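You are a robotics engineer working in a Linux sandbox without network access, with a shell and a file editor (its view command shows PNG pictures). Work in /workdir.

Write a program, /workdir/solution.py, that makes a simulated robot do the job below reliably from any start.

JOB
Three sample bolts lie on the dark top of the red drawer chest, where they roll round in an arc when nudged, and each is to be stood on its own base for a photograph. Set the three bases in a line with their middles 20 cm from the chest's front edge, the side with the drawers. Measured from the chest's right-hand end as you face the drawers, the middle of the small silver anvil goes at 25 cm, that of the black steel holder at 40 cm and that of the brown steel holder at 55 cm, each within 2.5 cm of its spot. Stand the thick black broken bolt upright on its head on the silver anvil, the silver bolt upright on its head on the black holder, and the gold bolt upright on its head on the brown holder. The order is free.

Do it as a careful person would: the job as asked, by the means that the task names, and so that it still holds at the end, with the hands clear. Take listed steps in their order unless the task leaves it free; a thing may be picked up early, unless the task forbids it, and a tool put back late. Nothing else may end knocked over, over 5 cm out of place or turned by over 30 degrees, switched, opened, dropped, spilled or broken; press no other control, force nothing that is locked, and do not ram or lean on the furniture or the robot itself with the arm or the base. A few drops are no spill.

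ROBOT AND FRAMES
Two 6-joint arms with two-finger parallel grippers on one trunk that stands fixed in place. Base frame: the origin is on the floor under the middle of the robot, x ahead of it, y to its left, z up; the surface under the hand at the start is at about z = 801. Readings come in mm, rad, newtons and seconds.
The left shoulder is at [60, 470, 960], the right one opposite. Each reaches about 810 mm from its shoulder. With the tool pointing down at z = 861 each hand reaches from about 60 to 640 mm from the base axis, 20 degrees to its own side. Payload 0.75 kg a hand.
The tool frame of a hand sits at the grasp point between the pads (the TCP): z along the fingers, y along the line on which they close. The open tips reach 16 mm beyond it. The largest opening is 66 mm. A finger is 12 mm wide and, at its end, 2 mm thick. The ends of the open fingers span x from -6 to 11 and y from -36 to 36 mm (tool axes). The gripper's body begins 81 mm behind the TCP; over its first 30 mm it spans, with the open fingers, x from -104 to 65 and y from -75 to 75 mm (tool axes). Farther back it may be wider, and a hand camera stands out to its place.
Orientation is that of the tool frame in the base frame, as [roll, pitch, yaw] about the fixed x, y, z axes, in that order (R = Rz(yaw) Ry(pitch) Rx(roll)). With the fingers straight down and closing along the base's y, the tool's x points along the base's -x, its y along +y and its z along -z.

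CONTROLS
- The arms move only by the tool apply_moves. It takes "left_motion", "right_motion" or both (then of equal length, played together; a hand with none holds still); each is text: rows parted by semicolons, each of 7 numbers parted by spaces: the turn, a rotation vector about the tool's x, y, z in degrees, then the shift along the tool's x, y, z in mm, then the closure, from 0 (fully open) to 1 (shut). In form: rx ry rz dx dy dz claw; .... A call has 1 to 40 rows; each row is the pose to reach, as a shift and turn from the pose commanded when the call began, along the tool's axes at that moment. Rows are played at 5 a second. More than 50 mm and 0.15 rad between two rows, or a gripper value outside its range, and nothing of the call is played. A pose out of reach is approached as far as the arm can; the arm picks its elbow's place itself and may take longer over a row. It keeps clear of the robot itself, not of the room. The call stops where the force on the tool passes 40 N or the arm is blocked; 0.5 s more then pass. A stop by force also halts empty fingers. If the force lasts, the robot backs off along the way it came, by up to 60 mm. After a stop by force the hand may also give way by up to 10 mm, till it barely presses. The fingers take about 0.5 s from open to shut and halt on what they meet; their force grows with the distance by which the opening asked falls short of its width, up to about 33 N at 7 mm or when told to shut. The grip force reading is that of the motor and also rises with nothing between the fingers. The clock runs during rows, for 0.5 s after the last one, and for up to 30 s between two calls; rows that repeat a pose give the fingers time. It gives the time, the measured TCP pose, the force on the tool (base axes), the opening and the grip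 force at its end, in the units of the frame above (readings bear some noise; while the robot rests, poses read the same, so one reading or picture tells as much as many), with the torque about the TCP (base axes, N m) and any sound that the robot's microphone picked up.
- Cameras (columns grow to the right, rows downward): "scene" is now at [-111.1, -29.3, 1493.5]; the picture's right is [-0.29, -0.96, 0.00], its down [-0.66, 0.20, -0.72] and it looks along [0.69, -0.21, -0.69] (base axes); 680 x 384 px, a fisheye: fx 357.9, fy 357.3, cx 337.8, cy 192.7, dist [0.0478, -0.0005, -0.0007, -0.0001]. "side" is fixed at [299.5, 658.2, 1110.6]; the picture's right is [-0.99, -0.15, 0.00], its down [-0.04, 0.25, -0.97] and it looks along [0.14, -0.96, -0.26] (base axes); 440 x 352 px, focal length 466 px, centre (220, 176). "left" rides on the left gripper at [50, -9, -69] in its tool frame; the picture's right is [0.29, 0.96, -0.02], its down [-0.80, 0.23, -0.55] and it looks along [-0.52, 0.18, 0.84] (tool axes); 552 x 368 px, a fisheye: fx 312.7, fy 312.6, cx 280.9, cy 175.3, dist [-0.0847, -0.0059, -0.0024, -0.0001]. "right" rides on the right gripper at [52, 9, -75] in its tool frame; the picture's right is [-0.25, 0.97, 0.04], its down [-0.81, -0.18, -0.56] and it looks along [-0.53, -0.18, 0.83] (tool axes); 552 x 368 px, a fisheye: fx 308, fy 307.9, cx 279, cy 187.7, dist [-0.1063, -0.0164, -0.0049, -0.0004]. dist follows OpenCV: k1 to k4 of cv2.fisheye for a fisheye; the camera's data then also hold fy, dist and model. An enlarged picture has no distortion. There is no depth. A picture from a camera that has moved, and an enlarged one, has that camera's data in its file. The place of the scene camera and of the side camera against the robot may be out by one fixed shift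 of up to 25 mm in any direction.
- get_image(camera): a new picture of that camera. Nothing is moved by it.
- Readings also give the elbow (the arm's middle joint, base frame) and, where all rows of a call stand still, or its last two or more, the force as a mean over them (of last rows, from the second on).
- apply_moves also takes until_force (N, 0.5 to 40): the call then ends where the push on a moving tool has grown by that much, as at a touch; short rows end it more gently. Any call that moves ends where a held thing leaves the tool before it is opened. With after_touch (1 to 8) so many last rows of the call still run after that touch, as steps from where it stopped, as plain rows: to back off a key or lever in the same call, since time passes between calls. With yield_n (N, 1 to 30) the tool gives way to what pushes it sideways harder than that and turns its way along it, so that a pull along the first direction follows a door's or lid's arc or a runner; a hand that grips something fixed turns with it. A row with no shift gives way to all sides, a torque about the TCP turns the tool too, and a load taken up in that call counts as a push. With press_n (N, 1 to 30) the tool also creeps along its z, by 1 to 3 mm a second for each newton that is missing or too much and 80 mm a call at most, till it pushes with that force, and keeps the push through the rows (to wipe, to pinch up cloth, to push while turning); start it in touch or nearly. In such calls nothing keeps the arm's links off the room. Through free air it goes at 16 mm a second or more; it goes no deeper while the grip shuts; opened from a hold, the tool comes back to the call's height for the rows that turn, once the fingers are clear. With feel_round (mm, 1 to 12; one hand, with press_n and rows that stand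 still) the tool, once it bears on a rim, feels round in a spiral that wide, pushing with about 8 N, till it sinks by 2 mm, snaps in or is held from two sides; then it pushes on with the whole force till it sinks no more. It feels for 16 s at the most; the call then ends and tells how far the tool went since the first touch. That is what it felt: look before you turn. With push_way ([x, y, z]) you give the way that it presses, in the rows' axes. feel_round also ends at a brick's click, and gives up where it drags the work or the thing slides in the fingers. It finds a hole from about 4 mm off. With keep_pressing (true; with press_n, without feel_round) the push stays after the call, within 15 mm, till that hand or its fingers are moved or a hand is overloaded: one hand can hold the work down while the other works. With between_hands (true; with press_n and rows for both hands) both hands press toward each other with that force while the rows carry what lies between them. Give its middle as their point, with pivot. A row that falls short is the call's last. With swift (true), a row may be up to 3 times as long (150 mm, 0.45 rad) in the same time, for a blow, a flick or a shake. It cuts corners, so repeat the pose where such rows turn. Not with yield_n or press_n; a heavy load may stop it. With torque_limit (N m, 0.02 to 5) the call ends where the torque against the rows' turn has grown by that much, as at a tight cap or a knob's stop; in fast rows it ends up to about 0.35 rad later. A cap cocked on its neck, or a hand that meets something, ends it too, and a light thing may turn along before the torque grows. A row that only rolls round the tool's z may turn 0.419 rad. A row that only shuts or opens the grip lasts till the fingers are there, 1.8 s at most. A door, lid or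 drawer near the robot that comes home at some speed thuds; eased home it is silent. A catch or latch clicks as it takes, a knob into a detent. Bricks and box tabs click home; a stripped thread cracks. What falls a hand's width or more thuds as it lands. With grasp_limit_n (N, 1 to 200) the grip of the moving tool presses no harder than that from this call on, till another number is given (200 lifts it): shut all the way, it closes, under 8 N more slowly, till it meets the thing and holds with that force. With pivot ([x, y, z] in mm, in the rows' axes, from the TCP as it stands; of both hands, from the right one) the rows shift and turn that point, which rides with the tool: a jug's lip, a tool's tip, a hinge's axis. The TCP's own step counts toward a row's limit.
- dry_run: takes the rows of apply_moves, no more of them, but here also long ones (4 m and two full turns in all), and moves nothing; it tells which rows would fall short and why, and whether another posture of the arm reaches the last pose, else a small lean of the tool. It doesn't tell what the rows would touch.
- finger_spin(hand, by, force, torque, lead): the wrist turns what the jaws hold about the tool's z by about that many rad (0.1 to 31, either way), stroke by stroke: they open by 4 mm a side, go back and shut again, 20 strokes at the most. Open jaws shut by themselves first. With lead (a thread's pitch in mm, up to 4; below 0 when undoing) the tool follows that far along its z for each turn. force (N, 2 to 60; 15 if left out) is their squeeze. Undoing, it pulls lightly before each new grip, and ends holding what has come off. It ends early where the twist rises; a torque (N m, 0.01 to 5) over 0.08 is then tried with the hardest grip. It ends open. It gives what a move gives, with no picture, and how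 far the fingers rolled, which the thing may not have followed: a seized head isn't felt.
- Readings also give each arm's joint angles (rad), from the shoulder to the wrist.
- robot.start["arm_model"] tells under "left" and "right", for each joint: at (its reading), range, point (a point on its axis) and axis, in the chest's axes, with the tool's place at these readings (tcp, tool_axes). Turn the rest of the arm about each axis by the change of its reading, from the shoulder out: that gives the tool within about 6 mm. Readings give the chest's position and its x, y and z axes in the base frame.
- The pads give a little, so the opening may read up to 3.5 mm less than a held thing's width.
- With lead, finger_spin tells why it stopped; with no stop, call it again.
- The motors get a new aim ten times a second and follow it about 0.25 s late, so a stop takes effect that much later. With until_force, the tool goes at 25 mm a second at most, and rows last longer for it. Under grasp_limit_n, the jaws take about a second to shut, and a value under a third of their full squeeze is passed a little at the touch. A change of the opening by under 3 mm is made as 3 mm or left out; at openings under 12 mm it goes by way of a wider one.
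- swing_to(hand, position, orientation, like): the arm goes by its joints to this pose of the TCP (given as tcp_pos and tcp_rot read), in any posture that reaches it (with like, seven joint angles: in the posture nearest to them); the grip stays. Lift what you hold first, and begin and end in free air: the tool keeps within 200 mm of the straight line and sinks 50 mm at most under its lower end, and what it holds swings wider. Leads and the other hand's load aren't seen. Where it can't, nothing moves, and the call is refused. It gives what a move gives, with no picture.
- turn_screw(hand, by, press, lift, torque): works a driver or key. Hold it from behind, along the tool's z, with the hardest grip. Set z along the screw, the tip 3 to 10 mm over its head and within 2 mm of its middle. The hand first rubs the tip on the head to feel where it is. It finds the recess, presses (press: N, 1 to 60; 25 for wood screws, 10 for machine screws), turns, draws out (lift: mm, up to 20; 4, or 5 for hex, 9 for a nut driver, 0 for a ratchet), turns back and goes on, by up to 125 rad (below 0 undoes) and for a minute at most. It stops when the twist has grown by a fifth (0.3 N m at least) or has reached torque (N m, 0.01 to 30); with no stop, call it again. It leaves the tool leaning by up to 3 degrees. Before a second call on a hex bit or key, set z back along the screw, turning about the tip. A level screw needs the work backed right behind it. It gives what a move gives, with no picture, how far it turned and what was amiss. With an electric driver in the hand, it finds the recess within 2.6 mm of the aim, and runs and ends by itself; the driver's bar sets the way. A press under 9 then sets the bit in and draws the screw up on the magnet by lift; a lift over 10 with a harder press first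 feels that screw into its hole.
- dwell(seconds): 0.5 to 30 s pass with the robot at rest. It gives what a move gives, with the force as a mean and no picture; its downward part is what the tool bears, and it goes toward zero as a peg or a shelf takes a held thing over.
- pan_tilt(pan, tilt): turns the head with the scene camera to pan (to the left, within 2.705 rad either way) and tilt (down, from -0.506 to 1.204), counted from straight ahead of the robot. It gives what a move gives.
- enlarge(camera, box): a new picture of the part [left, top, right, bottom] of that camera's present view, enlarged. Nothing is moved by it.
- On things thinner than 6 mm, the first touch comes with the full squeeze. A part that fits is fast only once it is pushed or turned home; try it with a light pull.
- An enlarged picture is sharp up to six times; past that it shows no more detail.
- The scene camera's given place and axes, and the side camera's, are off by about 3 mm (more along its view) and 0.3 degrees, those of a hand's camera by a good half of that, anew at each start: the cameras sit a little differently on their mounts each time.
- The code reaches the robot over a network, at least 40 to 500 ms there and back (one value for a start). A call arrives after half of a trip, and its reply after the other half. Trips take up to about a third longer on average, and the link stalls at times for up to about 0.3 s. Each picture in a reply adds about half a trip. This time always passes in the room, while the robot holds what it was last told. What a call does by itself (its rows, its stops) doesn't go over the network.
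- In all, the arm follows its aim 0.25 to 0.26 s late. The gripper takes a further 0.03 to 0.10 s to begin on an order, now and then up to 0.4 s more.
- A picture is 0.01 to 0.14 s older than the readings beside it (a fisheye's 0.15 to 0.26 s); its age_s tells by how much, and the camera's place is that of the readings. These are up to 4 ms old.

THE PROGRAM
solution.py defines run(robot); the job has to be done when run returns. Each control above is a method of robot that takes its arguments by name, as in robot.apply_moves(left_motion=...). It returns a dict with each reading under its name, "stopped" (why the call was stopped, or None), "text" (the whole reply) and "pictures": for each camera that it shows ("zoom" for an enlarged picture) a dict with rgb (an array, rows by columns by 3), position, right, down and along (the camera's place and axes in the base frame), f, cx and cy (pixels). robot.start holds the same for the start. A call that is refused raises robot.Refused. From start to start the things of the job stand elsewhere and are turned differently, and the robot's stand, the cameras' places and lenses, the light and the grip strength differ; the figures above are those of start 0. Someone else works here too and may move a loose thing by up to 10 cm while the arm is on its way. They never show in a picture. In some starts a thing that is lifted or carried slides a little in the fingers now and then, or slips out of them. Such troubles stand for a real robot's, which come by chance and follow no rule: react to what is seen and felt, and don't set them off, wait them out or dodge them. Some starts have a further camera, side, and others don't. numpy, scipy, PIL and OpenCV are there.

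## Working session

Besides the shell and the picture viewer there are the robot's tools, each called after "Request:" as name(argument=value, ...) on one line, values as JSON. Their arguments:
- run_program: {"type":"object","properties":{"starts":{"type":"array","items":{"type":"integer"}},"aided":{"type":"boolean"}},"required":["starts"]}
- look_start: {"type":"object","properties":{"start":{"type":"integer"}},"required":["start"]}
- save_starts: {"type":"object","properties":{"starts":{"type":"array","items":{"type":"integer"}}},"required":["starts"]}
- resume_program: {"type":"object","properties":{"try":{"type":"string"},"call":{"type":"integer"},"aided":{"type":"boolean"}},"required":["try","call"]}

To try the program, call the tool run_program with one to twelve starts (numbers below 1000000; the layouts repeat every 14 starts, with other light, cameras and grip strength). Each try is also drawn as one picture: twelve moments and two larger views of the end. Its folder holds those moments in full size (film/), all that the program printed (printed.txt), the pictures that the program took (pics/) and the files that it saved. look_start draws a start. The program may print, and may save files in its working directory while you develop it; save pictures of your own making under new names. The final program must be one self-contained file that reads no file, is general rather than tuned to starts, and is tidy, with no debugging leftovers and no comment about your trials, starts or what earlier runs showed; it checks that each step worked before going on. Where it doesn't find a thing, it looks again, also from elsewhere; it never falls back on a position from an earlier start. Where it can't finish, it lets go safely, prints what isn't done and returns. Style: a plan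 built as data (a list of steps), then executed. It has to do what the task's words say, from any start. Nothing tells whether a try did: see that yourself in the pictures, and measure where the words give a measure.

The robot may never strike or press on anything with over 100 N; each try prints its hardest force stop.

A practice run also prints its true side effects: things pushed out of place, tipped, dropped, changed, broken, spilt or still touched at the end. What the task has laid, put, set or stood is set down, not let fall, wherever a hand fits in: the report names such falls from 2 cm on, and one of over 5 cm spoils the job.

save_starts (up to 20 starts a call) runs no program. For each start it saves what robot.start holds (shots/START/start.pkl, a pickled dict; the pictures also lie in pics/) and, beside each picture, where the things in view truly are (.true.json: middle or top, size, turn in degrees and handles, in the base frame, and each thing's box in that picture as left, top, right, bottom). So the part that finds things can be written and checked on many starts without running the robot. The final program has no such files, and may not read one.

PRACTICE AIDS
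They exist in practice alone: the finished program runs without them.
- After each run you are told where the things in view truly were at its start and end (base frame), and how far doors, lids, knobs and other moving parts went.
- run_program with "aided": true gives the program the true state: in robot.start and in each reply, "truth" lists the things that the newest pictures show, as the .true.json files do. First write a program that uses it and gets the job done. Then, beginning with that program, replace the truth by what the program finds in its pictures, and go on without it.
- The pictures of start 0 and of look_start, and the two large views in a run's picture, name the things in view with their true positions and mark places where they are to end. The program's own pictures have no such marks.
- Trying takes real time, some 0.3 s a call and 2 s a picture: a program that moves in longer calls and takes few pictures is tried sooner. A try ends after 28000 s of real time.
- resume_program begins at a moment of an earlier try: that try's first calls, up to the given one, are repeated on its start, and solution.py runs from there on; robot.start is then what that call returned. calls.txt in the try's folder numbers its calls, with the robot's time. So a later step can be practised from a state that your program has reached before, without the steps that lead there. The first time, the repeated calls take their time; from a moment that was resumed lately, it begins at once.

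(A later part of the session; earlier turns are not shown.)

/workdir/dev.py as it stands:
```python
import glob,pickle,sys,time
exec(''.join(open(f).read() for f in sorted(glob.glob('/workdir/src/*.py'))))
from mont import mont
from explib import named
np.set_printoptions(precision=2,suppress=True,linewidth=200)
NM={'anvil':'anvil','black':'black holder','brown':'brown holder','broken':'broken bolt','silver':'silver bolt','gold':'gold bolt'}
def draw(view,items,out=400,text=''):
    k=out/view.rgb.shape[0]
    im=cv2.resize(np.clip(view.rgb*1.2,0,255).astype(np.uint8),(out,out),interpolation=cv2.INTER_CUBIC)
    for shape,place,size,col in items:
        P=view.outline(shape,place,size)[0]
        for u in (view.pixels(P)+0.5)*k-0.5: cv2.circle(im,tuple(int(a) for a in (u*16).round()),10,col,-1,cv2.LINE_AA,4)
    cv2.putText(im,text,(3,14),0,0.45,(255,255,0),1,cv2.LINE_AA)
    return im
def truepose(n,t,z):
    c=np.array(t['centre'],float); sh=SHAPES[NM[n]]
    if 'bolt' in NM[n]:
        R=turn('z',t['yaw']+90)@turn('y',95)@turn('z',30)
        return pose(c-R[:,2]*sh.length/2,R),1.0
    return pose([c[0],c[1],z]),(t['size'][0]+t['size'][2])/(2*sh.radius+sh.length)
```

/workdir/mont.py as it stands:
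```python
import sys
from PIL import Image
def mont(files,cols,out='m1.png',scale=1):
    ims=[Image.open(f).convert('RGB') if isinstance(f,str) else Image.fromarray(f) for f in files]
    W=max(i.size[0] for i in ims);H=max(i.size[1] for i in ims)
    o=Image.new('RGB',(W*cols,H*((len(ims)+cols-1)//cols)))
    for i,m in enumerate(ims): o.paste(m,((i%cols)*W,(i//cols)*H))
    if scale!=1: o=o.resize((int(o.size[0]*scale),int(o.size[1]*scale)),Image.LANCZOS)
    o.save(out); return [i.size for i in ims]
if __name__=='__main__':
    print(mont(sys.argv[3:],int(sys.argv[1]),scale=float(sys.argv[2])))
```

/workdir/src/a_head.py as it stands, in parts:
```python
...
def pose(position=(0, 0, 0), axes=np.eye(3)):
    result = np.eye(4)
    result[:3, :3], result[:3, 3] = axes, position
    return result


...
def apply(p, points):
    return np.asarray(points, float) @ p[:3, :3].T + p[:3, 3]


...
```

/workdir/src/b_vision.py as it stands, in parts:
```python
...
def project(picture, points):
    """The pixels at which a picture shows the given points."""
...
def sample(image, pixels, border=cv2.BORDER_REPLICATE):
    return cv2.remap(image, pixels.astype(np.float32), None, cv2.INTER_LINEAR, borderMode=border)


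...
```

Request:
run_program(starts=[2,4,5,6,7,8,9,10,11,12,13,17], aided=true)

```text
start 2: the program ran to its end; ended at 8 s after 14 calls; force stops 0; side effects: none; picture: runs/004_start2/film.png
truly, at the start (base frame, mm): threaded bolt holder middle [555.0, -68.0, 816.0], turned 81.0 degrees; fixture chest top top [405.0, 429.0, 792.0], turned -87.0 degrees; m-twenty hex bolt middle [381.0, -193.0, 805.0], turned -87.0 degrees; small spare anvil middle [513.0, -426.0, 816.0], turned -7.0 degrees; broken bolt middle [415.0, -371.0, 808.0], turned -87.0 degrees; threaded bolt holder middle [437.0, 150.0, 813.0], turned 91.0 degrees; m-twenty hex bolt middle [381.0, 228.0, 805.0], turned -87.0 degrees; m-sixteen washer middle [573.0, -233.0, 794.0], turned -81.0 degrees; m-sixteen wedges drawer middle [355.0, 201.0, 673.0], slid to 0.0 (shut 0.0, open 240.0); m-twenty wedges drawer middle [335.0, -250.0, 673.0], slid to 41.5 (shut 0.0, open 240.0); wedge test plate middle [341.0, -255.0, 647.0], turned -87.0 degrees; wedge test plate middle [342.0, -367.0, 649.0], turned -87.0 degrees; wedge test plate middle [330.0, -137.0, 646.0], turned -87.0 degrees
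truly, at the end (base frame, mm): threaded bolt holder middle [555.0, -68.0, 816.0], turned 81.0 degrees; fixture chest top top [405.0, 429.0, 792.0], turned -87.0 degrees; m-twenty hex bolt middle [381.0, -193.0, 805.0], turned -87.0 degrees; small spare anvil middle [513.0, -426.0, 816.0], turned -7.0 degrees; broken bolt middle [415.0, -371.0, 808.0], turned -87.0 degrees; threaded bolt holder middle [437.0, 150.0, 813.0], turned 91.0 degrees; m-twenty hex bolt middle [381.0, 228.0, 805.0], turned -87.0 degrees; impact record sheet middle [385.0, 628.0, 793.0], its own corners [[277.0, 482.0, 793.0], [487.0, 477.0, 792.0], [493.0, 774.0, 793.0], [284.0, 779.0, 793.0]], 100% lying open; m-twelve wedges drawer middle [290.0, 649.0, 673.0], slid to 44.1 (shut 0.0, open 240.0); wedge test plate middle [342.0, -367.0, 649.0], turned -87.0 degrees; m-twenty wedges drawer middle [335.0, -250.0, 673.0], slid to 41.5 (shut 0.0, open 240.0); m-sixteen washer middle [573.0, -233.0, 794.0], turned -81.0 degrees; m-sixteen wedges drawer middle [355.0, 201.0, 673.0], slid to 0.0 (shut 0.0, open 240.0); wedge test plate middle [341.0, -255.0, 647.0], turned -87.0 degrees
truly, parts that move: m-sixteen wedges drawer slides from 0 (shut) to 240 (open) mm: 0 at the start, 0 to 0 on the way, 0 at the end; m-twenty wedges drawer slides from 0 (shut) to 240 (open) mm: 41.5 at the start, 41.5 to 41.5 on the way, 41.5 at the end; m-twelve wedges drawer slides from 0 (shut) to 240 (open) mm: 44.1 at the start, 44.1 to 44.1 on the way, 44.1 at the end

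start 4: the program ran to its end; ended at 29 s after 29 calls; force stops 0; side effects: none; picture: runs/004_start4/film.png
truly, at the start (base frame, mm): threaded bolt holder middle [538.0, -70.0, 827.0], turned -21.0 degrees; fixture chest top top [500.0, 350.0, 803.0], turned -94.0 degrees; m-twenty hex bolt middle [406.0, -265.0, 815.0], turned -94.0 degrees; small spare anvil middle [576.0, -516.0, 826.0], turned 112.0 degrees; broken bolt middle [420.0, -447.0, 818.0], turned -94.0 degrees; threaded bolt holder middle [614.0, 75.0, 823.0], turned -52.0 degrees; m-twenty hex bolt middle [453.0, 152.0, 815.0], turned -94.0 degrees; m-sixteen wedges drawer middle [425.0, 129.0, 684.0], slid to 0.0 (shut 0.0, open 240.0); m-sixteen washer middle [543.0, -396.0, 804.0], turned -83.0 degrees; m-twenty wedges drawer middle [395.0, -320.0, 684.0], slid to 0.0 (shut 0.0, open 240.0)
truly, at the end (base frame, mm): threaded bolt holder middle [538.0, -70.0, 827.0], turned -21.0 degrees; fixture chest top top [500.0, 350.0, 803.0], turned -94.0 degrees; m-twenty hex bolt middle [406.0, -265.0, 815.0], turned -94.0 degrees; small spare anvil middle [576.0, -516.0, 826.0], turned 112.0 degrees; broken bolt middle [420.0, -447.0, 818.0], turned -94.0 degrees; threaded bolt holder middle [614.0, 75.0, 823.0], turned -52.0 degrees; m-twenty hex bolt middle [453.0, 152.0, 815.0], turned -94.0 degrees; impact record sheet middle [503.0, 550.0, 803.0], its own corners [[379.0, 417.0, 803.0], [587.0, 389.0, 803.0], [627.0, 683.0, 803.0], [419.0, 711.0, 803.0]], 100% lying open; m-sixteen washer middle [543.0, -396.0, 804.0], turned -83.0 degrees; m-twelve wedges drawer middle [454.0, 578.0, 684.0], slid to 0.0 (shut 0.0, open 240.0); m-twenty wedges drawer middle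 [395.0, -320.0, 684.0], slid to 0.0 (shut 0.0, open 240.0)
truly, parts that move: m-sixteen wedges drawer slides from 0 (shut) to 240 (open) mm: 0 at the start, 0 to 0 on the way, 0 at the end; m-twenty wedges drawer slides from 0 (shut) to 240 (open) mm: 0 at the start, 0 to 0 on the way, 0 at the end; m-twelve wedges drawer slides from 0 (shut) to 240 (open) mm: 0 at the start, 0 to 0 on the way, 0 at the end
REFUSED swing_to {'hand': 'right', 'position': [341.4330492371653, -306.30236404072656, 1173.1782247042422], 'orientation': [5.551115123125783e-17, 0.6604311564321401, -0.5656269173619191]} it found no way there; nothing moved
0 65.9
0.3 46.1
0.66 22.1
[50, 0, 500, 2] [-2.143 -2.143  2.146  2.146]
REFUSED enlarge {'camera': 'right', 'box': [50, -100, 500, 100]} -100 is not a number from 0 to 368
[200, 0, 300, 10] [-0.387 -1.003  0.051 -0.565]
[100, 0, 450, 20] [-1.163 -1.946  0.88   0.097]

start 5: the program ran to its end; ended at 7 s after 14 calls; force stops 0; side effects: none; picture: runs/004_start5/film.png
truly, at the start (base frame, mm): threaded bolt holder middle [489.0, -75.0, 830.0], turned -138.0 degrees; fixture chest top top [473.0, 357.0, 807.0], turned -90.0 degrees; m-twenty hex bolt middle [418.0, -263.0, 820.0], turned -90.0 degrees; small spare anvil middle [589.0, -497.0, 831.0], turned 100.0 degrees; broken bolt middle [444.0, -443.0, 822.0], turned -90.0 degrees; threaded bolt holder middle [620.0, 154.0, 827.0], turned 2.0 degrees; m-twenty hex bolt middle [439.0, 157.0, 820.0], turned -90.0 degrees; m-sixteen wedges drawer middle [412.0, 132.0, 688.0], slid to 0.0 (shut 0.0, open 240.0); wedge test plate middle [364.0, -205.0, 661.0], turned -90.0 degrees
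truly, at the end (base frame, mm): threaded bolt holder middle [489.0, -75.0, 830.0], turned -138.0 degrees; fixture chest top top [473.0, 357.0, 807.0], turned -90.0 degrees; m-twenty hex bolt middle [418.0, -263.0, 820.0], turned -90.0 degrees; small spare anvil middle [589.0, -497.0, 831.0], turned 100.0 degrees; broken bolt middle [444.0, -443.0, 822.0], turned -90.0 degrees; threaded bolt holder middle [620.0, 154.0, 827.0], turned 2.0 degrees; m-twenty hex bolt middle [439.0, 157.0, 820.0], turned -90.0 degrees; impact record sheet middle [463.0, 557.0, 807.0], its own corners [[348.0, 416.0, 807.0], [557.0, 401.0, 807.0], [579.0, 697.0, 807.0], [369.0, 712.0, 807.0]], 100% lying open; m-twelve wedges drawer middle [413.0, 582.0, 688.0], slid to 0.0 (shut 0.0, open 240.0); wedge test plate middle [365.0, -435.0, 663.0], turned -90.0 degrees; m-twenty wedges drawer middle [364.0, -318.0, 688.0], slid to 46.7 (shut 0.0, open 240.0); wedge test plate middle [370.0, -323.0, 662.0], turned -90.0 degrees; m-sixteen washer middle [622.0, -356.0, 808.0], turned -109.0 degrees
truly, parts that move: m-sixteen wedges drawer slides from 0 (shut) to 240 (open) mm: 0 at the start, 0 to 0 on the way, 0 at the end; m-twelve wedges drawer slides from 0 (shut) to 240 (open) mm: 0 at the start, 0 to 0 on the way, 0 at the end; m-twenty wedges drawer slides from 0 (shut) to 240 (open) mm: 46.7 at the start, 46.7 to 46.7 on the way, 46.7 at the end

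start 6: the program ran to its end; ended at 8 s after 14 calls; force stops 0; side effects: none; picture: runs/004_start6/film.png
truly, at the start (base frame, mm): threaded bolt holder middle [543.0, -84.0, 819.0], turned -109.0 degrees; fixture chest top top [452.0, 339.0, 795.0], turned -92.0 degrees; m-twenty hex bolt middle [381.0, -279.0, 807.0], turned -92.0 degrees; small spare anvil middle [491.0, -478.0, 817.0], turned 77.0 degrees; broken bolt middle [403.0, -460.0, 810.0], turned -92.0 degrees; threaded bolt holder middle [508.0, 126.0, 815.0], turned -65.0 degrees; m-twenty hex bolt middle [413.0, 140.0, 807.0], turned -92.0 degrees; m-sixteen wedges drawer middle [386.0, 116.0, 676.0], slid to 0.0 (shut 0.0, open 240.0); m-sixteen washer middle [599.0, -343.0, 796.0], turned -50.0 degrees; m-twenty wedges drawer middle [373.0, -334.0, 676.0], slid to 0.0 (shut 0.0, open 240.0)
truly, at the end (base frame, mm): threaded bolt holder middle [543.0, -84.0, 819.0], turned -109.0 degrees; fixture chest top top [452.0, 339.0, 795.0], turned -92.0 degrees; m-twenty hex bolt middle [381.0, -279.0, 807.0], turned -92.0 degrees; small spare anvil middle [491.0, -478.0, 817.0], turned 77.0 degrees; broken bolt middle [403.0, -460.0, 810.0], turned -92.0 degrees; threaded bolt holder middle [508.0, 126.0, 815.0], turned -65.0 degrees; m-twenty hex bolt middle [413.0, 140.0, 807.0], turned -92.0 degrees; impact record sheet middle [448.0, 539.0, 795.0], its own corners [[329.0, 402.0, 795.0], [538.0, 381.0, 795.0], [567.0, 677.0, 795.0], [358.0, 697.0, 795.0]], 100% lying open; m-twelve wedges drawer middle [355.0, 567.0, 676.0], slid to 42.7 (shut 0.0, open 240.0); m-twenty wedges drawer middle [373.0, -334.0, 676.0], slid to 0.0 (shut 0.0, open 240.0); m-sixteen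 washer middle [599.0, -343.0, 796.0], turned -50.0 degrees; wedge test plate middle [377.0, 683.0, 648.0], turned -92.0 degrees
truly, parts that move: m-sixteen wedges drawer slides from 0 (shut) to 240 (open) mm: 0 at the start, 0 to 0 on the way, 0 at the end; m-twenty wedges drawer slides from 0 (shut) to 240 (open) mm: 0 at the start, 0 to 0 on the way, 0 at the end; m-twelve wedges drawer slides from 0 (shut) to 240 (open) mm: 42.7 at the start, 42.7 to 42.7 on the way, 42.7 at the end

start 7: the program ran to its end; ended at 13 s after 14 calls; force stops 0; side effects: none; picture: runs/004_start7/film.png
truly, at the start (base frame, mm): threaded bolt holder middle [578.0, 54.0, 831.0], turned 120.0 degrees; fixture chest top top [457.0, 424.0, 807.0], turned -88.0 degrees; m-twenty hex bolt middle [430.0, -197.0, 820.0], turned -88.0 degrees; small spare anvil middle [557.0, -426.0, 830.0], turned -149.0 degrees; broken bolt middle [464.0, -376.0, 822.0], turned -88.0 degrees; threaded bolt holder middle [549.0, 206.0, 827.0], turned -86.0 degrees; m-twenty hex bolt middle [432.0, 223.0, 820.0], turned -88.0 degrees; impact record sheet middle [438.0, 624.0, 807.0], its own corners [[330.0, 478.0, 807.0], [539.0, 472.0, 807.0], [547.0, 769.0, 807.0], [338.0, 775.0, 808.0]], 100% lying open; m-twelve wedges drawer middle [387.0, 646.0, 688.0], slid to 0.0 (shut 0.0, open 240.0); m-sixteen washer middle [592.0, -325.0, 809.0], turned -120.0 degrees; m-twenty wedges drawer middle [426.0, -253.0, 688.0], slid to 0.0 (shut 0.0, open 240.0); wiping rag middle [421.0, 1071.0, 811.0], its own corners [[326.0, 1180.0, 811.0], [329.0, 964.0, 811.0], [510.0, 964.0, 811.0], [506.0, 1181.0, 811.0]], 100% lying open; cloth tray middle [419.0, 1073.0, 817.0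], turned -88.0 degrees; m-twelve holders drawer middle [339.0, 644.0, 550.0], slid to 47.8 (shut 0.0, open 240.0)
truly, at the end (base frame, mm): threaded bolt holder middle [578.0, 54.0, 831.0], turned 120.0 degrees; fixture chest top top [457.0, 424.0, 807.0], turned -88.0 degrees; m-twenty hex bolt middle [430.0, -197.0, 820.0], turned -88.0 degrees; small spare anvil middle [557.0, -426.0, 830.0], turned -149.0 degrees; broken bolt middle [464.0, -376.0, 822.0], turned -88.0 degrees; threaded bolt holder middle [549.0, 206.0, 827.0], turned -86.0 degrees; m-twenty hex bolt middle [432.0, 223.0, 820.0], turned -88.0 degrees; impact record sheet middle [438.0, 624.0, 807.0], its own corners [[330.0, 478.0, 807.0], [539.0, 472.0, 807.0], [547.0, 769.0, 807.0], [338.0, 775.0, 808.0]], 100% lying open; m-twelve wedges drawer middle [387.0, 646.0, 688.0], slid to 0.0 (shut 0.0, open 240.0); m-sixteen washer middle [592.0, -325.0, 809.0], turned -120.0 degrees; m-twenty wedges drawer middle [426.0, -253.0, 688.0], slid to 0.0 (shut 0.0, open 240.0); m-sixteen wedges drawer middle [406.0, 197.0, 688.0], slid to 0.0 (shut 0.0, open 240.0)
truly, parts that move: m-twelve wedges drawer slides from 0 (shut) to 240 (open) mm: 0 at the start, 0 to 0 on the way, 0 at the end; m-twenty wedges drawer slides from 0 (shut) to 240 (open) mm: 0 at the start, 0 to 0 on the way, 0 at the end; m-twelve holders drawer slides from 0 (shut) to 240 (open) mm: 47.8 at the start, 47.8 to 47.8 on the way, 47.8 at the end; m-sixteen wedges drawer slides from 0 (shut) to 240 (open) mm: 0 at the start, 0 to 0 on the way, 0 at the end

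start 8: the program ran to its end; ended at 9 s after 14 calls; force stops 0; side effects: none; picture: runs/004_start8/film.png
truly, at the start (base frame, mm): threaded bolt holder middle [433.0, -21.0, 822.0], turned -113.0 degrees; fixture chest top top [433.0, 363.0, 799.0], turned -90.0 degrees; m-twenty hex bolt middle [376.0, -257.0, 812.0], turned -90.0 degrees; small spare anvil middle [568.0, -449.0, 823.0], turned -60.0 degrees; broken bolt middle [401.0, -437.0, 815.0], turned -90.0 degrees; threaded bolt holder middle [532.0, 109.0, 819.0], turned 145.0 degrees; m-twenty hex bolt middle [398.0, 163.0, 812.0], turned -90.0 degrees; m-sixteen wedges drawer middle [334.0, 138.0, 680.0], slid to 37.3 (shut 0.0, open 240.0); wedge test plate middle [351.0, 33.0, 656.0], turned -90.0 degrees; wedge test plate middle [345.0, 140.0, 654.0], turned -90.0 degrees; m-sixteen washer middle [554.0, -294.0, 801.0], turned -53.0 degrees; wedge test plate middle [341.0, 255.0, 653.0], turned -90.0 degrees; m-twenty wedges drawer middle [369.0, -312.0, 680.0], slid to 0.0 (shut 0.0, open 240.0)
truly, at the end (base frame, mm): threaded bolt holder middle [433.0, -21.0, 822.0], turned -113.0 degrees; fixture chest top top [433.0, 363.0, 799.0], turned -90.0 degrees; m-twenty hex bolt middle [376.0, -257.0, 812.0], turned -90.0 degrees; small spare anvil middle [568.0, -449.0, 823.0], turned -60.0 degrees; broken bolt middle [401.0, -437.0, 815.0], turned -90.0 degrees; threaded bolt holder middle [532.0, 109.0, 819.0], turned 145.0 degrees; m-twenty hex bolt middle [398.0, 163.0, 812.0], turned -90.0 degrees; impact record sheet middle [424.0, 563.0, 800.0], its own corners [[308.0, 423.0, 800.0], [517.0, 407.0, 799.0], [540.0, 703.0, 800.0], [330.0, 719.0, 800.0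]], 100% lying open; m-twelve wedges drawer middle [348.0, 588.0, 680.0], slid to 25.5 (shut 0.0, open 240.0); m-twenty wedges drawer middle [369.0, -312.0, 680.0], slid to 0.0 (shut 0.0, open 240.0); m-sixteen washer middle [554.0, -294.0, 801.0], turned -53.0 degrees; wedge test plate middle [341.0, 255.0, 653.0], turned -90.0 degrees
truly, parts that move: m-sixteen wedges drawer slides from 0 (shut) to 240 (open) mm: 37.3 at the start, 37.3 to 37.3 on the way, 37.3 at the end; m-twenty wedges drawer slides from 0 (shut) to 240 (open) mm: 0 at the start, 0 to 0 on the way, 0 at the end; m-twelve wedges drawer slides from 0 (shut) to 240 (open) mm: 25.5 at the start, 25.5 to 25.5 on the way, 25.5 at the end

start 9: the program ran to its end; ended at 10 s after 13 calls; force stops 0; side effects: none; picture: runs/004_start9/film.png
truly, at the start (base frame, mm): threaded bolt holder middle [559.0, -19.0, 820.0], turned -144.0 degrees; fixture chest top top [445.0, 433.0, 796.0], turned -86.0 degrees; m-twenty hex bolt middle [437.0, -189.0, 809.0], turned -86.0 degrees; small spare anvil middle [526.0, -279.0, 817.0], turned 120.0 degrees; broken bolt middle [476.0, -367.0, 811.0], turned -86.0 degrees; threaded bolt holder middle [567.0, 243.0, 816.0], turned -141.0 degrees; m-twenty hex bolt middle [426.0, 231.0, 809.0], turned -86.0 degrees; m-sixteen wedges drawer middle [363.0, 202.0, 677.0], slid to 38.3 (shut 0.0, open 240.0); wedge test plate middle [374.0, 204.0, 651.0], turned -86.0 degrees; wedge test plate middle [388.0, 98.0, 652.0], turned -86.0 degrees; wedge test plate middle [361.0, 319.0, 650.0], turned -86.0 degrees; m-twenty wedges drawer middle [434.0, -244.0, 677.0], slid to 0.0 (shut 0.0, open 240.0); m-sixteen washer middle [641.0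, -210.0, 797.0], turned -59.0 degrees
truly, at the end (base frame, mm): threaded bolt holder middle [559.0, -19.0, 820.0], turned -144.0 degrees; fixture chest top top [445.0, 433.0, 796.0], turned -86.0 degrees; m-twenty hex bolt middle [437.0, -189.0, 809.0], turned -86.0 degrees; small spare anvil middle [526.0, -279.0, 817.0], turned 120.0 degrees; broken bolt middle [476.0, -367.0, 811.0], turned -86.0 degrees; threaded bolt holder middle [567.0, 243.0, 816.0], turned -141.0 degrees; m-twenty hex bolt middle [426.0, 231.0, 809.0], turned -86.0 degrees; impact record sheet middle [421.0, 632.0, 796.0], its own corners [[316.0, 483.0, 796.0], [526.0, 484.0, 796.0], [525.0, 781.0, 796.0], [315.0, 780.0, 796.0]], 100% lying open; m-twelve wedges drawer middle [369.0, 653.0, 677.0], slid to 0.0 (shut 0.0, open 240.0); wedge test plate middle [361.0, 319.0, 650.0], turned -86.0 degrees; m-sixteen wedges drawer middle [363.0, 202.0, 677.0], slid to 38.3 (shut 0.0, open 240.0); m-twenty wedges drawer middle [434.0, -244.0, 677.0], slid to 0.0 (shut 0.0, open 240.0)
truly, parts that move: m-sixteen wedges drawer slides from 0 (shut) to 240 (open) mm: 38.3 at the start, 38.3 to 38.3 on the way, 38.3 at the end; m-twenty wedges drawer slides from 0 (shut) to 240 (open) mm: 0 at the start, 0 to 0 on the way, 0 at the end; m-twelve wedges drawer slides from 0 (shut) to 240 (open) mm: 0 at the start, 0 to 0 on the way, 0 at the end

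start 10: the program ran to its end; ended at 6 s after 13 calls; force stops 0; side effects: none; picture: runs/004_start10/film.png
truly, at the start (base frame, mm): threaded bolt holder middle [592.0, 34.0, 824.0], turned -105.0 degrees; fixture chest top top [413.0, 398.0, 799.0], turned -84.0 degrees; m-twenty hex bolt middle [428.0, -224.0, 812.0], turned -84.0 degrees; small spare anvil middle [564.0, -303.0, 821.0], turned -56.0 degrees; broken bolt middle [473.0, -400.0, 815.0], turned -84.0 degrees; threaded bolt holder middle [473.0, 121.0, 820.0], turned 87.0 degrees; m-twenty hex bolt middle [401.0, 196.0, 812.0], turned -84.0 degrees; impact record sheet middle [381.0, 596.0, 800.0], its own corners [[282.0, 444.0, 800.0], [492.0, 452.0, 799.0], [480.0, 749.0, 800.0], [271.0, 740.0, 800.0]], 100% lying open; m-twelve wedges drawer middle [329.0, 616.0, 680.0], slid to 0.0 (shut 0.0, open 240.0); wiping rag middle [334.0, 1041.0, 803.0], its own corners [[232.0, 1144.0, 803.0], [250.0, 928.0, 803.0], [430.0, 941.0, 803.0], [412.0, 1157.0, 803.0]], 100% lying open; cloth tray middle [332.0, 1043.0, 809.0], turned -84.0 degrees; m-twenty wedges drawer middle [396.0, -282.0, 680.0], slid to 31.4 (shut 0.0, open 240.0)
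truly, at the end (base frame, mm): threaded bolt holder middle [592.0, 34.0, 824.0], turned -105.0 degrees; fixture chest top top [413.0, 398.0, 799.0], turned -84.0 degrees; m-twenty hex bolt middle [428.0, -224.0, 812.0], turned -84.0 degrees; small spare anvil middle [564.0, -303.0, 821.0], turned -56.0 degrees; broken bolt middle [473.0, -400.0, 815.0], turned -84.0 degrees; threaded bolt holder middle [473.0, 121.0, 820.0], turned 87.0 degrees; m-twenty hex bolt middle [401.0, 196.0, 812.0], turned -84.0 degrees; impact record sheet middle [381.0, 596.0, 800.0], its own corners [[282.0, 444.0, 800.0], [492.0, 452.0, 799.0], [480.0, 749.0, 800.0], [271.0, 740.0, 800.0]], 100% lying open; m-twelve wedges drawer middle [329.0, 616.0, 680.0], slid to 0.0 (shut 0.0, open 240.0); wedge test plate middle [410.0, -398.0, 656.0], turned -84.0 degrees; m-twenty wedges drawer middle [396.0, -282.0, 680.0], slid to 31.4 (shut 0.0, open 240.0); wedge test plate middle [402.0, -287.0, 654.0], turned -84.0 degrees
truly, parts that move: m-twelve wedges drawer slides from 0 (shut) to 240 (open) mm: 0 at the start, 0 to 0 on the way, 0 at the end; m-twenty wedges drawer slides from 0 (shut) to 240 (open) mm: 31.4 at the start, 31.4 to 31.4 on the way, 31.4 at the end

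start 11: the program ran to its end; ended at 7 s after 14 calls; force stops 0; side effects: none; picture: runs/004_start11/film.png
truly, at the start (base frame, mm): threaded bolt holder middle [577.0, -3.0, 826.0], turned -165.0 degrees; fixture chest top top [473.0, 381.0, 802.0], turned -93.0 degrees; m-twenty hex bolt middle [387.0, -235.0, 814.0], turned -93.0 degrees; small spare anvil middle [479.0, -351.0, 823.0], turned -69.0 degrees; broken bolt middle [404.0, -416.0, 817.0], turned -93.0 degrees; threaded bolt holder middle [575.0, 165.0, 822.0], turned -129.0 degrees; m-twenty hex bolt middle [429.0, 184.0, 814.0], turned -93.0 degrees; impact record sheet middle [474.0, 582.0, 802.0], its own corners [[351.0, 447.0, 802.0], [560.0, 422.0, 802.0], [596.0, 716.0, 802.0], [388.0, 742.0, 802.0]], 100% lying open; m-twelve wedges drawer middle [391.0, 611.0, 683.0], slid to 34.2 (shut 0.0, open 240.0); wedge test plate middle [415.0, 726.0, 655.0], turned -93.0 degrees; wedge test plate middle [409.0, 503.0, 658.0], turned -93.0 degrees; m-sixteen washer middle [607.0, -305.0, 803.0], turned -62.0 degrees; m-twenty wedges drawer middle [345.0, -288.0, 683.0], slid to 33.0 (shut 0.0, open 240.0); wedge test plate middle [350.0, -175.0, 655.0], turned -93.0 degrees; wedge test plate middle [350.0, -293.0, 656.0], turned -93.0 degrees; wiping rag middle [499.0, 1029.0, 805.0], its own corners [[415.0, 1147.0, 806.0], [397.0, 931.0, 806.0], [577.0, 914.0, 806.0], [594.0, 1130.0, 806.0]], 100% lying open
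truly, at the end (base frame, mm): threaded bolt holder middle [577.0, -3.0, 826.0], turned -165.0 degrees; fixture chest top top [473.0, 381.0, 802.0], turned -93.0 degrees; m-twenty hex bolt middle [387.0, -235.0, 814.0], turned -93.0 degrees; small spare anvil middle [479.0, -351.0, 823.0], turned -69.0 degrees; broken bolt middle [404.0, -416.0, 817.0], turned -93.0 degrees; threaded bolt holder middle [575.0, 165.0, 822.0], turned -129.0 degrees; m-twenty hex bolt middle [429.0, 184.0, 814.0], turned -93.0 degrees; impact record sheet middle [474.0, 582.0, 802.0], its own corners [[351.0, 447.0, 802.0], [560.0, 422.0, 802.0], [596.0, 716.0, 802.0], [388.0, 742.0, 802.0]], 100% lying open; m-twelve wedges drawer middle [391.0, 611.0, 683.0], slid to 34.2 (shut 0.0, open 240.0); wedge test plate middle [340.0, -404.0, 658.0], turned -93.0 degrees; m-twenty wedges drawer middle [345.0, -288.0, 683.0], slid to 33.0 (shut 0.0, open 240.0); wedge test plate middle [368.0, 279.0, 655.0], turned -93.0 degrees; wedge test plate middle [350.0, -293.0, 656.0], turned -93.0 degrees; m-sixteen washer middle [607.0, -305.0, 803.0], turned -62.0 degrees
truly, parts that move: m-twelve wedges drawer slides from 0 (shut) to 240 (open) mm: 34.2 at the start, 34.2 to 34.2 on the way, 34.2 at the end; m-twenty wedges drawer slides from 0 (shut) to 240 (open) mm: 33 at the start, 33 to 33 on the way, 33 at the end

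start 12: the program ran to its end; ended at 12 s after 14 calls; force stops 0; side effects: none; picture: runs/004_start12/film.png
truly, at the start (base frame, mm): threaded bolt holder middle [471.0, 15.0, 815.0], turned 89.0 degrees; fixture chest top top [452.0, 421.0, 791.0], turned -89.0 degrees; m-twenty hex bolt middle [404.0, -199.0, 804.0], turned -89.0 degrees; small spare anvil middle [588.0, -357.0, 813.0], turned -41.0 degrees; broken bolt middle [433.0, -379.0, 807.0], turned -89.0 degrees; threaded bolt holder middle [601.0, 196.0, 811.0], turned 100.0 degrees; m-twenty hex bolt middle [420.0, 221.0, 804.0], turned -89.0 degrees; m-sixteen washer middle [564.0, -226.0, 793.0], turned -53.0 degrees; m-twenty wedges drawer middle [369.0, -255.0, 673.0], slid to 29.1 (shut 0.0, open 240.0); wedge test plate middle [368.0, -142.0, 645.0], turned -89.0 degrees; m-sixteen wedges drawer middle [394.0, 195.0, 673.0], slid to 0.0 (shut 0.0, open 240.0); wedge test plate middle [372.0, -372.0, 648.0], turned -89.0 degrees
truly, at the end (base frame, mm): threaded bolt holder middle [471.0, 15.0, 815.0], turned 89.0 degrees; fixture chest top top [452.0, 421.0, 791.0], turned -89.0 degrees; m-twenty hex bolt middle [404.0, -199.0, 804.0], turned -89.0 degrees; small spare anvil middle [588.0, -357.0, 813.0], turned -41.0 degrees; broken bolt middle [433.0, -379.0, 807.0], turned -89.0 degrees; threaded bolt holder middle [601.0, 196.0, 811.0], turned 100.0 degrees; m-twenty hex bolt middle [420.0, 221.0, 804.0], turned -89.0 degrees; impact record sheet middle [440.0, 621.0, 792.0], its own corners [[326.0, 479.0, 792.0], [536.0, 467.0, 792.0], [553.0, 763.0, 792.0], [343.0, 775.0, 792.0]], 100% lying open; wedge test plate middle [372.0, -372.0, 648.0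], turned -89.0 degrees; m-twelve wedges drawer middle [389.0, 645.0, 673.0], slid to 0.0 (shut 0.0, open 240.0); m-twenty wedges drawer middle [369.0, -255.0, 673.0], slid to 29.1 (shut 0.0, open 240.0); m-sixteen washer middle [564.0, -226.0, 793.0], turned -53.0 degrees; wedge test plate middle [375.0, -260.0, 646.0], turned -89.0 degrees; m-sixteen wedges drawer middle [394.0, 195.0, 673.0], slid to 0.0 (shut 0.0, open 240.0)
truly, parts that move: m-twenty wedges drawer slides from 0 (shut) to 240 (open) mm: 29.1 at the start, 29.1 to 29.1 on the way, 29.1 at the end; m-sixteen wedges drawer slides from 0 (shut) to 240 (open) mm: 0 at the start, 0 to 0 on the way, 0 at the end; m-twelve wedges drawer slides from 0 (shut) to 240 (open) mm: 0 at the start, 0 to 0 on the way, 0 at the end

start 13: the program ran to its end; ended at 9 s after 14 calls; force stops 0; side effects: none; picture: runs/004_start13/film.png
truly, at the start (base frame, mm): threaded bolt holder middle [573.0, -60.0, 814.0], turned 118.0 degrees; fixture chest top top [455.0, 361.0, 790.0], turned -93.0 degrees; m-twenty hex bolt middle [367.0, -255.0, 803.0], turned -93.0 degrees; small spare anvil middle [489.0, -359.0, 812.0], turned -174.0 degrees; broken bolt middle [383.0, -437.0, 805.0], turned -93.0 degrees; threaded bolt holder middle [569.0, 127.0, 811.0], turned -6.0 degrees; m-twenty hex bolt middle [410.0, 163.0, 803.0], turned -93.0 degrees; m-sixteen wedges drawer middle [382.0, 139.0, 671.0], slid to 0.0 (shut 0.0, open 240.0); m-sixteen washer middle [574.0, -302.0, 792.0], turned -104.0 degrees; m-twenty wedges drawer middle [357.0, -310.0, 671.0], slid to 0.0 (shut 0.0, open 240.0)
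truly, at the end (base frame, mm): threaded bolt holder middle [573.0, -60.0, 814.0], turned 118.0 degrees; fixture chest top top [455.0, 361.0, 790.0], turned -93.0 degrees; m-twenty hex bolt middle [367.0, -255.0, 803.0], turned -93.0 degrees; small spare anvil middle [489.0, -359.0, 812.0], turned -174.0 degrees; broken bolt middle [383.0, -437.0, 805.0], turned -93.0 degrees; threaded bolt holder middle [569.0, 127.0, 811.0], turned -6.0 degrees; m-twenty hex bolt middle [410.0, 163.0, 803.0], turned -93.0 degrees; impact record sheet middle [457.0, 561.0, 790.0], its own corners [[334.0, 427.0, 790.0], [542.0, 400.0, 790.0], [579.0, 695.0, 790.0], [371.0, 721.0, 791.0]], 100% lying open; m-twelve wedges drawer middle [361.0, 591.0, 671.0], slid to 46.5 (shut 0.0, open 240.0); wedge test plate middle [379.0, 483.0, 647.0], turned -93.0 degrees; m-twenty wedges drawer middle [357.0, -310.0, 671.0], slid to 0.0 (shut 0.0, open 240.0); m-sixteen washer middle [574.0, -302.0, 792.0], turned -104.0 degrees
truly, parts that move: m-sixteen wedges drawer slides from 0 (shut) to 240 (open) mm: 0 at the start, 0 to 0 on the way, 0 at the end; m-twenty wedges drawer slides from 0 (shut) to 240 (open) mm: 0 at the start, 0 to 0 on the way, 0 at the end; m-twelve wedges drawer slides from 0 (shut) to 240 (open) mm: 46.5 at the start, 46.5 to 46.5 on the way, 46.5 at the end

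start 17: the program ran to its end; ended at 10 s after 14 calls; force stops 0; side effects: none; picture: runs/004_start17/film.png
truly, at the start (base frame, mm): threaded bolt holder middle [456.0, -58.0, 834.0], turned -67.0 degrees; m-twenty hex bolt middle [379.0, -306.0, 822.0], turned -96.0 degrees; small spare anvil middle [491.0, -520.0, 831.0], turned -135.0 degrees; broken bolt middle [387.0, -487.0, 825.0], turned -96.0 degrees; threaded bolt holder middle [556.0, 88.0, 830.0], turned 143.0 degrees; m-twenty hex bolt middle [441.0, 110.0, 822.0], turned -96.0 degrees; m-sixteen washer middle [584.0, -358.0, 811.0], turned -73.0 degrees; m-sixteen wedges drawer middle [412.0, 88.0, 690.0], slid to 0.0 (shut 0.0, open 240.0); m-twenty wedges drawer middle [339.0, -357.0, 690.0], slid to 27.8 (shut 0.0, open 240.0); wedge test plate middle [350.0, -244.0, 663.0], turned -96.0 degrees; wedge test plate middle [329.0, -473.0, 666.0], turned -96.0 degrees
truly, at the end (base frame, mm): threaded bolt holder middle [456.0, -58.0, 834.0], turned -67.0 degrees; fixture chest top top [494.0, 306.0, 809.0], turned -96.0 degrees; m-twenty hex bolt middle [379.0, -306.0, 822.0], turned -96.0 degrees; small spare anvil middle [491.0, -520.0, 831.0], turned -135.0 degrees; broken bolt middle [387.0, -487.0, 825.0], turned -96.0 degrees; threaded bolt holder middle [556.0, 88.0, 830.0], turned 143.0 degrees; m-twenty hex bolt middle [441.0, 110.0, 822.0], turned -96.0 degrees; impact record sheet middle [504.0, 506.0, 810.0], its own corners [[376.0, 377.0, 810.0], [583.0, 342.0, 809.0], [633.0, 635.0, 810.0], [426.0, 670.0, 810.0]], 100% lying open; wedge test plate middle [329.0, -473.0, 666.0], turned -96.0 degrees; m-twenty wedges drawer middle [339.0, -357.0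, 690.0], slid to 27.8 (shut 0.0, open 240.0); m-twelve wedges drawer middle [456.0, 536.0, 690.0], slid to 0.0 (shut 0.0, open 240.0); m-sixteen washer middle [584.0, -358.0, 811.0], turned -73.0 degrees; wedge test plate middle [345.0, -362.0, 664.0], turned -96.0 degrees; wedge test plate middle [350.0, -244.0, 663.0], turned -96.0 degrees
truly, parts that move: m-sixteen wedges drawer slides from 0 (shut) to 240 (open) mm: 0 at the start, 0 to 0 on the way, 0 at the end; m-twenty wedges drawer slides from 0 (shut) to 240 (open) mm: 27.8 at the start, 27.8 to 27.8 on the way, 27.8 at the end; m-twelve wedges drawer slides from 0 (shut) to 240 (open) mm: 0 at the start, 0 to 0 on the way, 0 at the end
```

```bash
cd /workdir; cat > t3.py <<'E'
from dev import *
L=pickle.load(open('runs/004_start4/log.pkl','rb'))
print([(i,n,k.get('camera')) for i,(n,k,r,l) in enumerate(L) if i>14])
def toolpose(l,h): return pose(l[h+'_tcp_pos'],Rotation.from_euler('xyz',l[h+'_tcp_rot']).as_matrix())
ims=[]
i=16; p=L[i][2]['pictures']['zoom']; Tm=toolpose(L[i][3],'right')
def plane(p,Tm,a,b,off,rng):
    g=np.dstack(np.meshgrid(np.arange(-130,130,0.5),np.arange(-230,40,0.5)))
    X=np.zeros(g.shape[:2]+(3,))+off; X[...,a]+=g[...,0]; X[...,b]+=g[...,1]
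    im=sample(p['rgb'],project(p,apply(Tm,X))); im=(255*(im/255.)**0.6).astype(np.uint8)
    for v in range(-120,130,20): cv2.line(im,((v+130)*2,0),((v+130)*2,540),(255,255,0) if v==0 else (0,160,0),1)
    for v in range(-220,40,20): cv2.line(im,(0,(v+230)*2),(520,(v+230)*2),(255,255,0) if v%100==0 else (0,160,0),1)
    return im
ims.append(plane(p,Tm,0,2,0,0))
L0=pickle.load(open('runs/003_start0/log.pkl','rb'))
ims.append(plane(L0[0][2]['pictures']['scene'],toolpose(L0[0][2],'left'),1,2,0,0))
ims.append(L[5][2]['pictures']['zoom']['rgb'][100:640,100:660])
for j,(n,k,r,l) in enumerate(L):
    if n=='get_image' and k['camera']=='right':
        p=r['pictures']['right']; im=(255*(p['rgb']/255.)**0.6).astype(np.uint8); Tm=toolpose(l,'right'); w=l['right_width']/2
        for sg in(-1,1):
            tip=np.array([[-6,w,16],[11,w,16],[11,w+3,16],[-6,w+3,16]])*[1,sg,1]; root=np.array([[-20,w,-45],[20,w,-45],[20,w+25,-45],[-20,w+25,-45]])*[1,sg,1]
            for a in range(4):
                for A,B in((tip[a],tip[a-1]),(tip[a],root[a]),(root[a],root[a-1])):
                    cv2.polylines(im,[project(p,apply(Tm,np.linspace(A,B,20))).round().astype(np.int32)],False,(0,255,0),1)
        ims.append(im)
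mont(ims,3)
E
python3 t3.py
```

```text
[(15, 'enlarge', 'scene'), (16, 'swing_to', None), (17, 'enlarge', 'scene'), (18, 'swing_to', None), (19, 'apply_moves', None), (20, 'get_image', 'right'), (21, 'apply_moves', None), (22, 'get_image', 'right'), (23, 'apply_moves', None), (24, 'get_image', 'right'), (25, 'enlarge', 'right'), (26, 'enlarge', 'right'), (27, 'enlarge', 'right')]Traceback (most recent call last):
  File "/workdir/t3.py", line 6, in <module>
    i=16; p=L[i][2]['pictures']['zoom']; Tm=toolpose(L[i][3],'right')
            ~~~~~~~~~~~~~~~~~~~^^^^^^^^
KeyError: 'zoom'
```

View /workdir/m1.png

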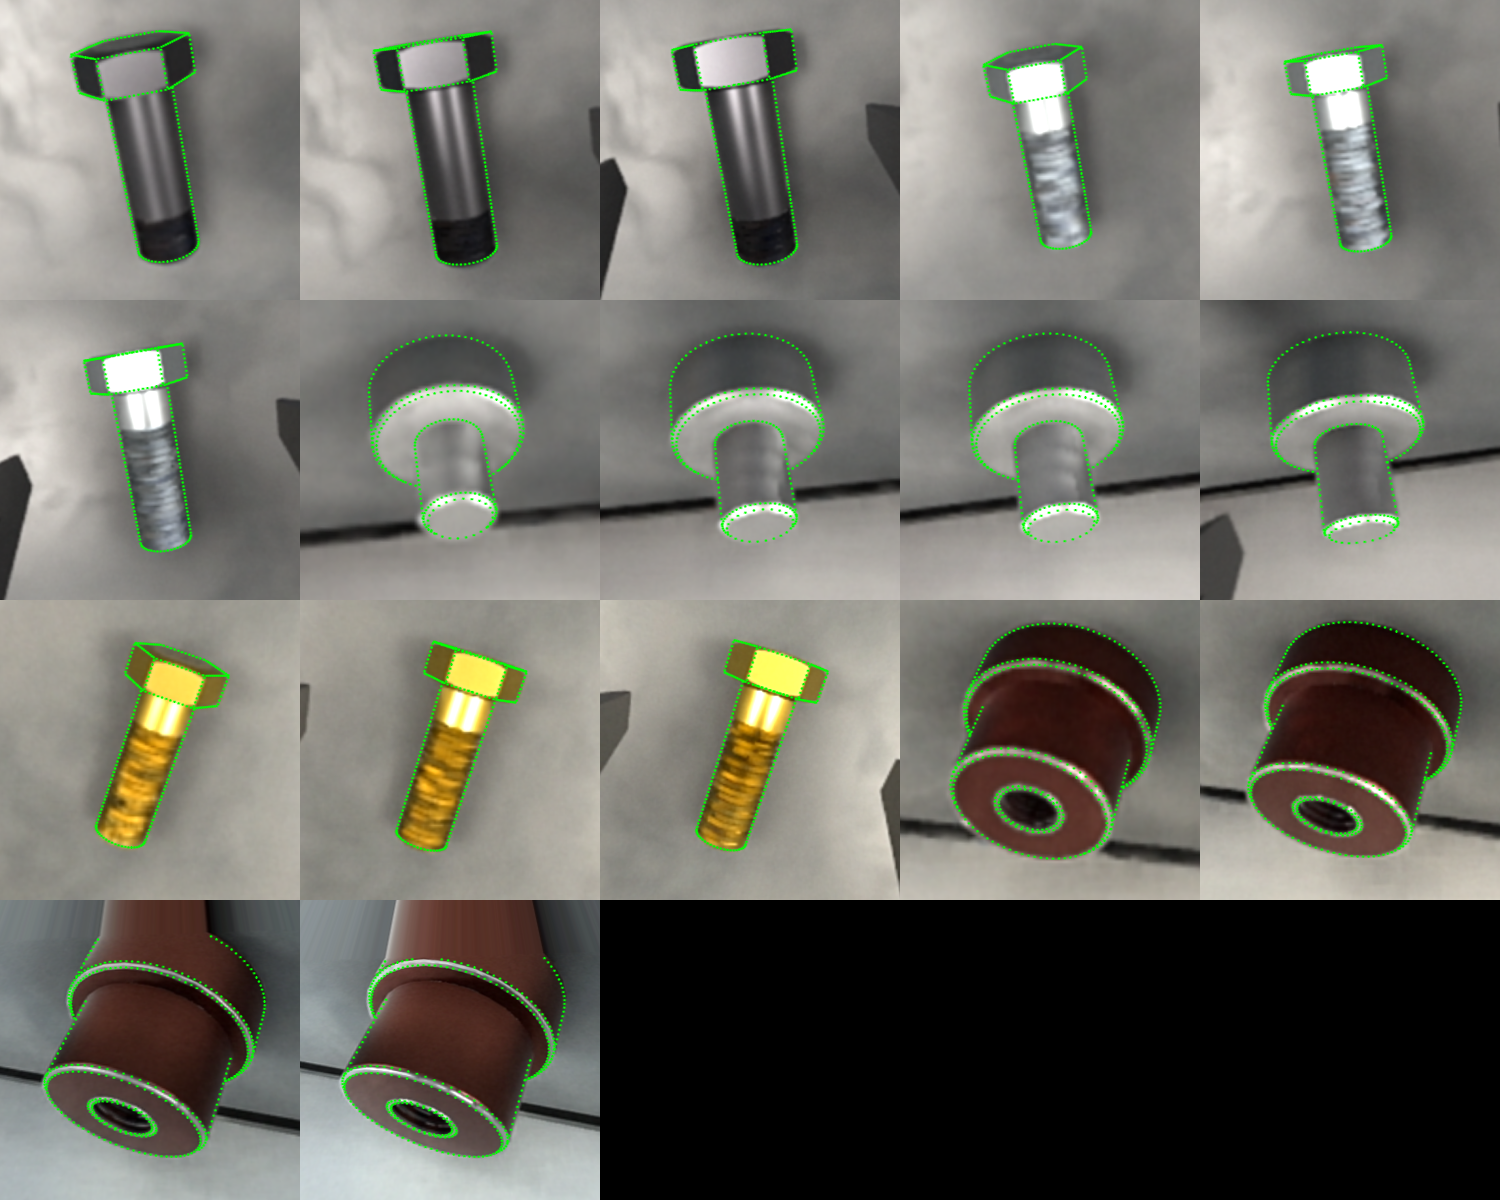

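```bash
cd /workdir; sed -i 's/^i=16;/i=17;/' t3.py; python3 t3.py >/dev/null
```

```text
(no output)
```

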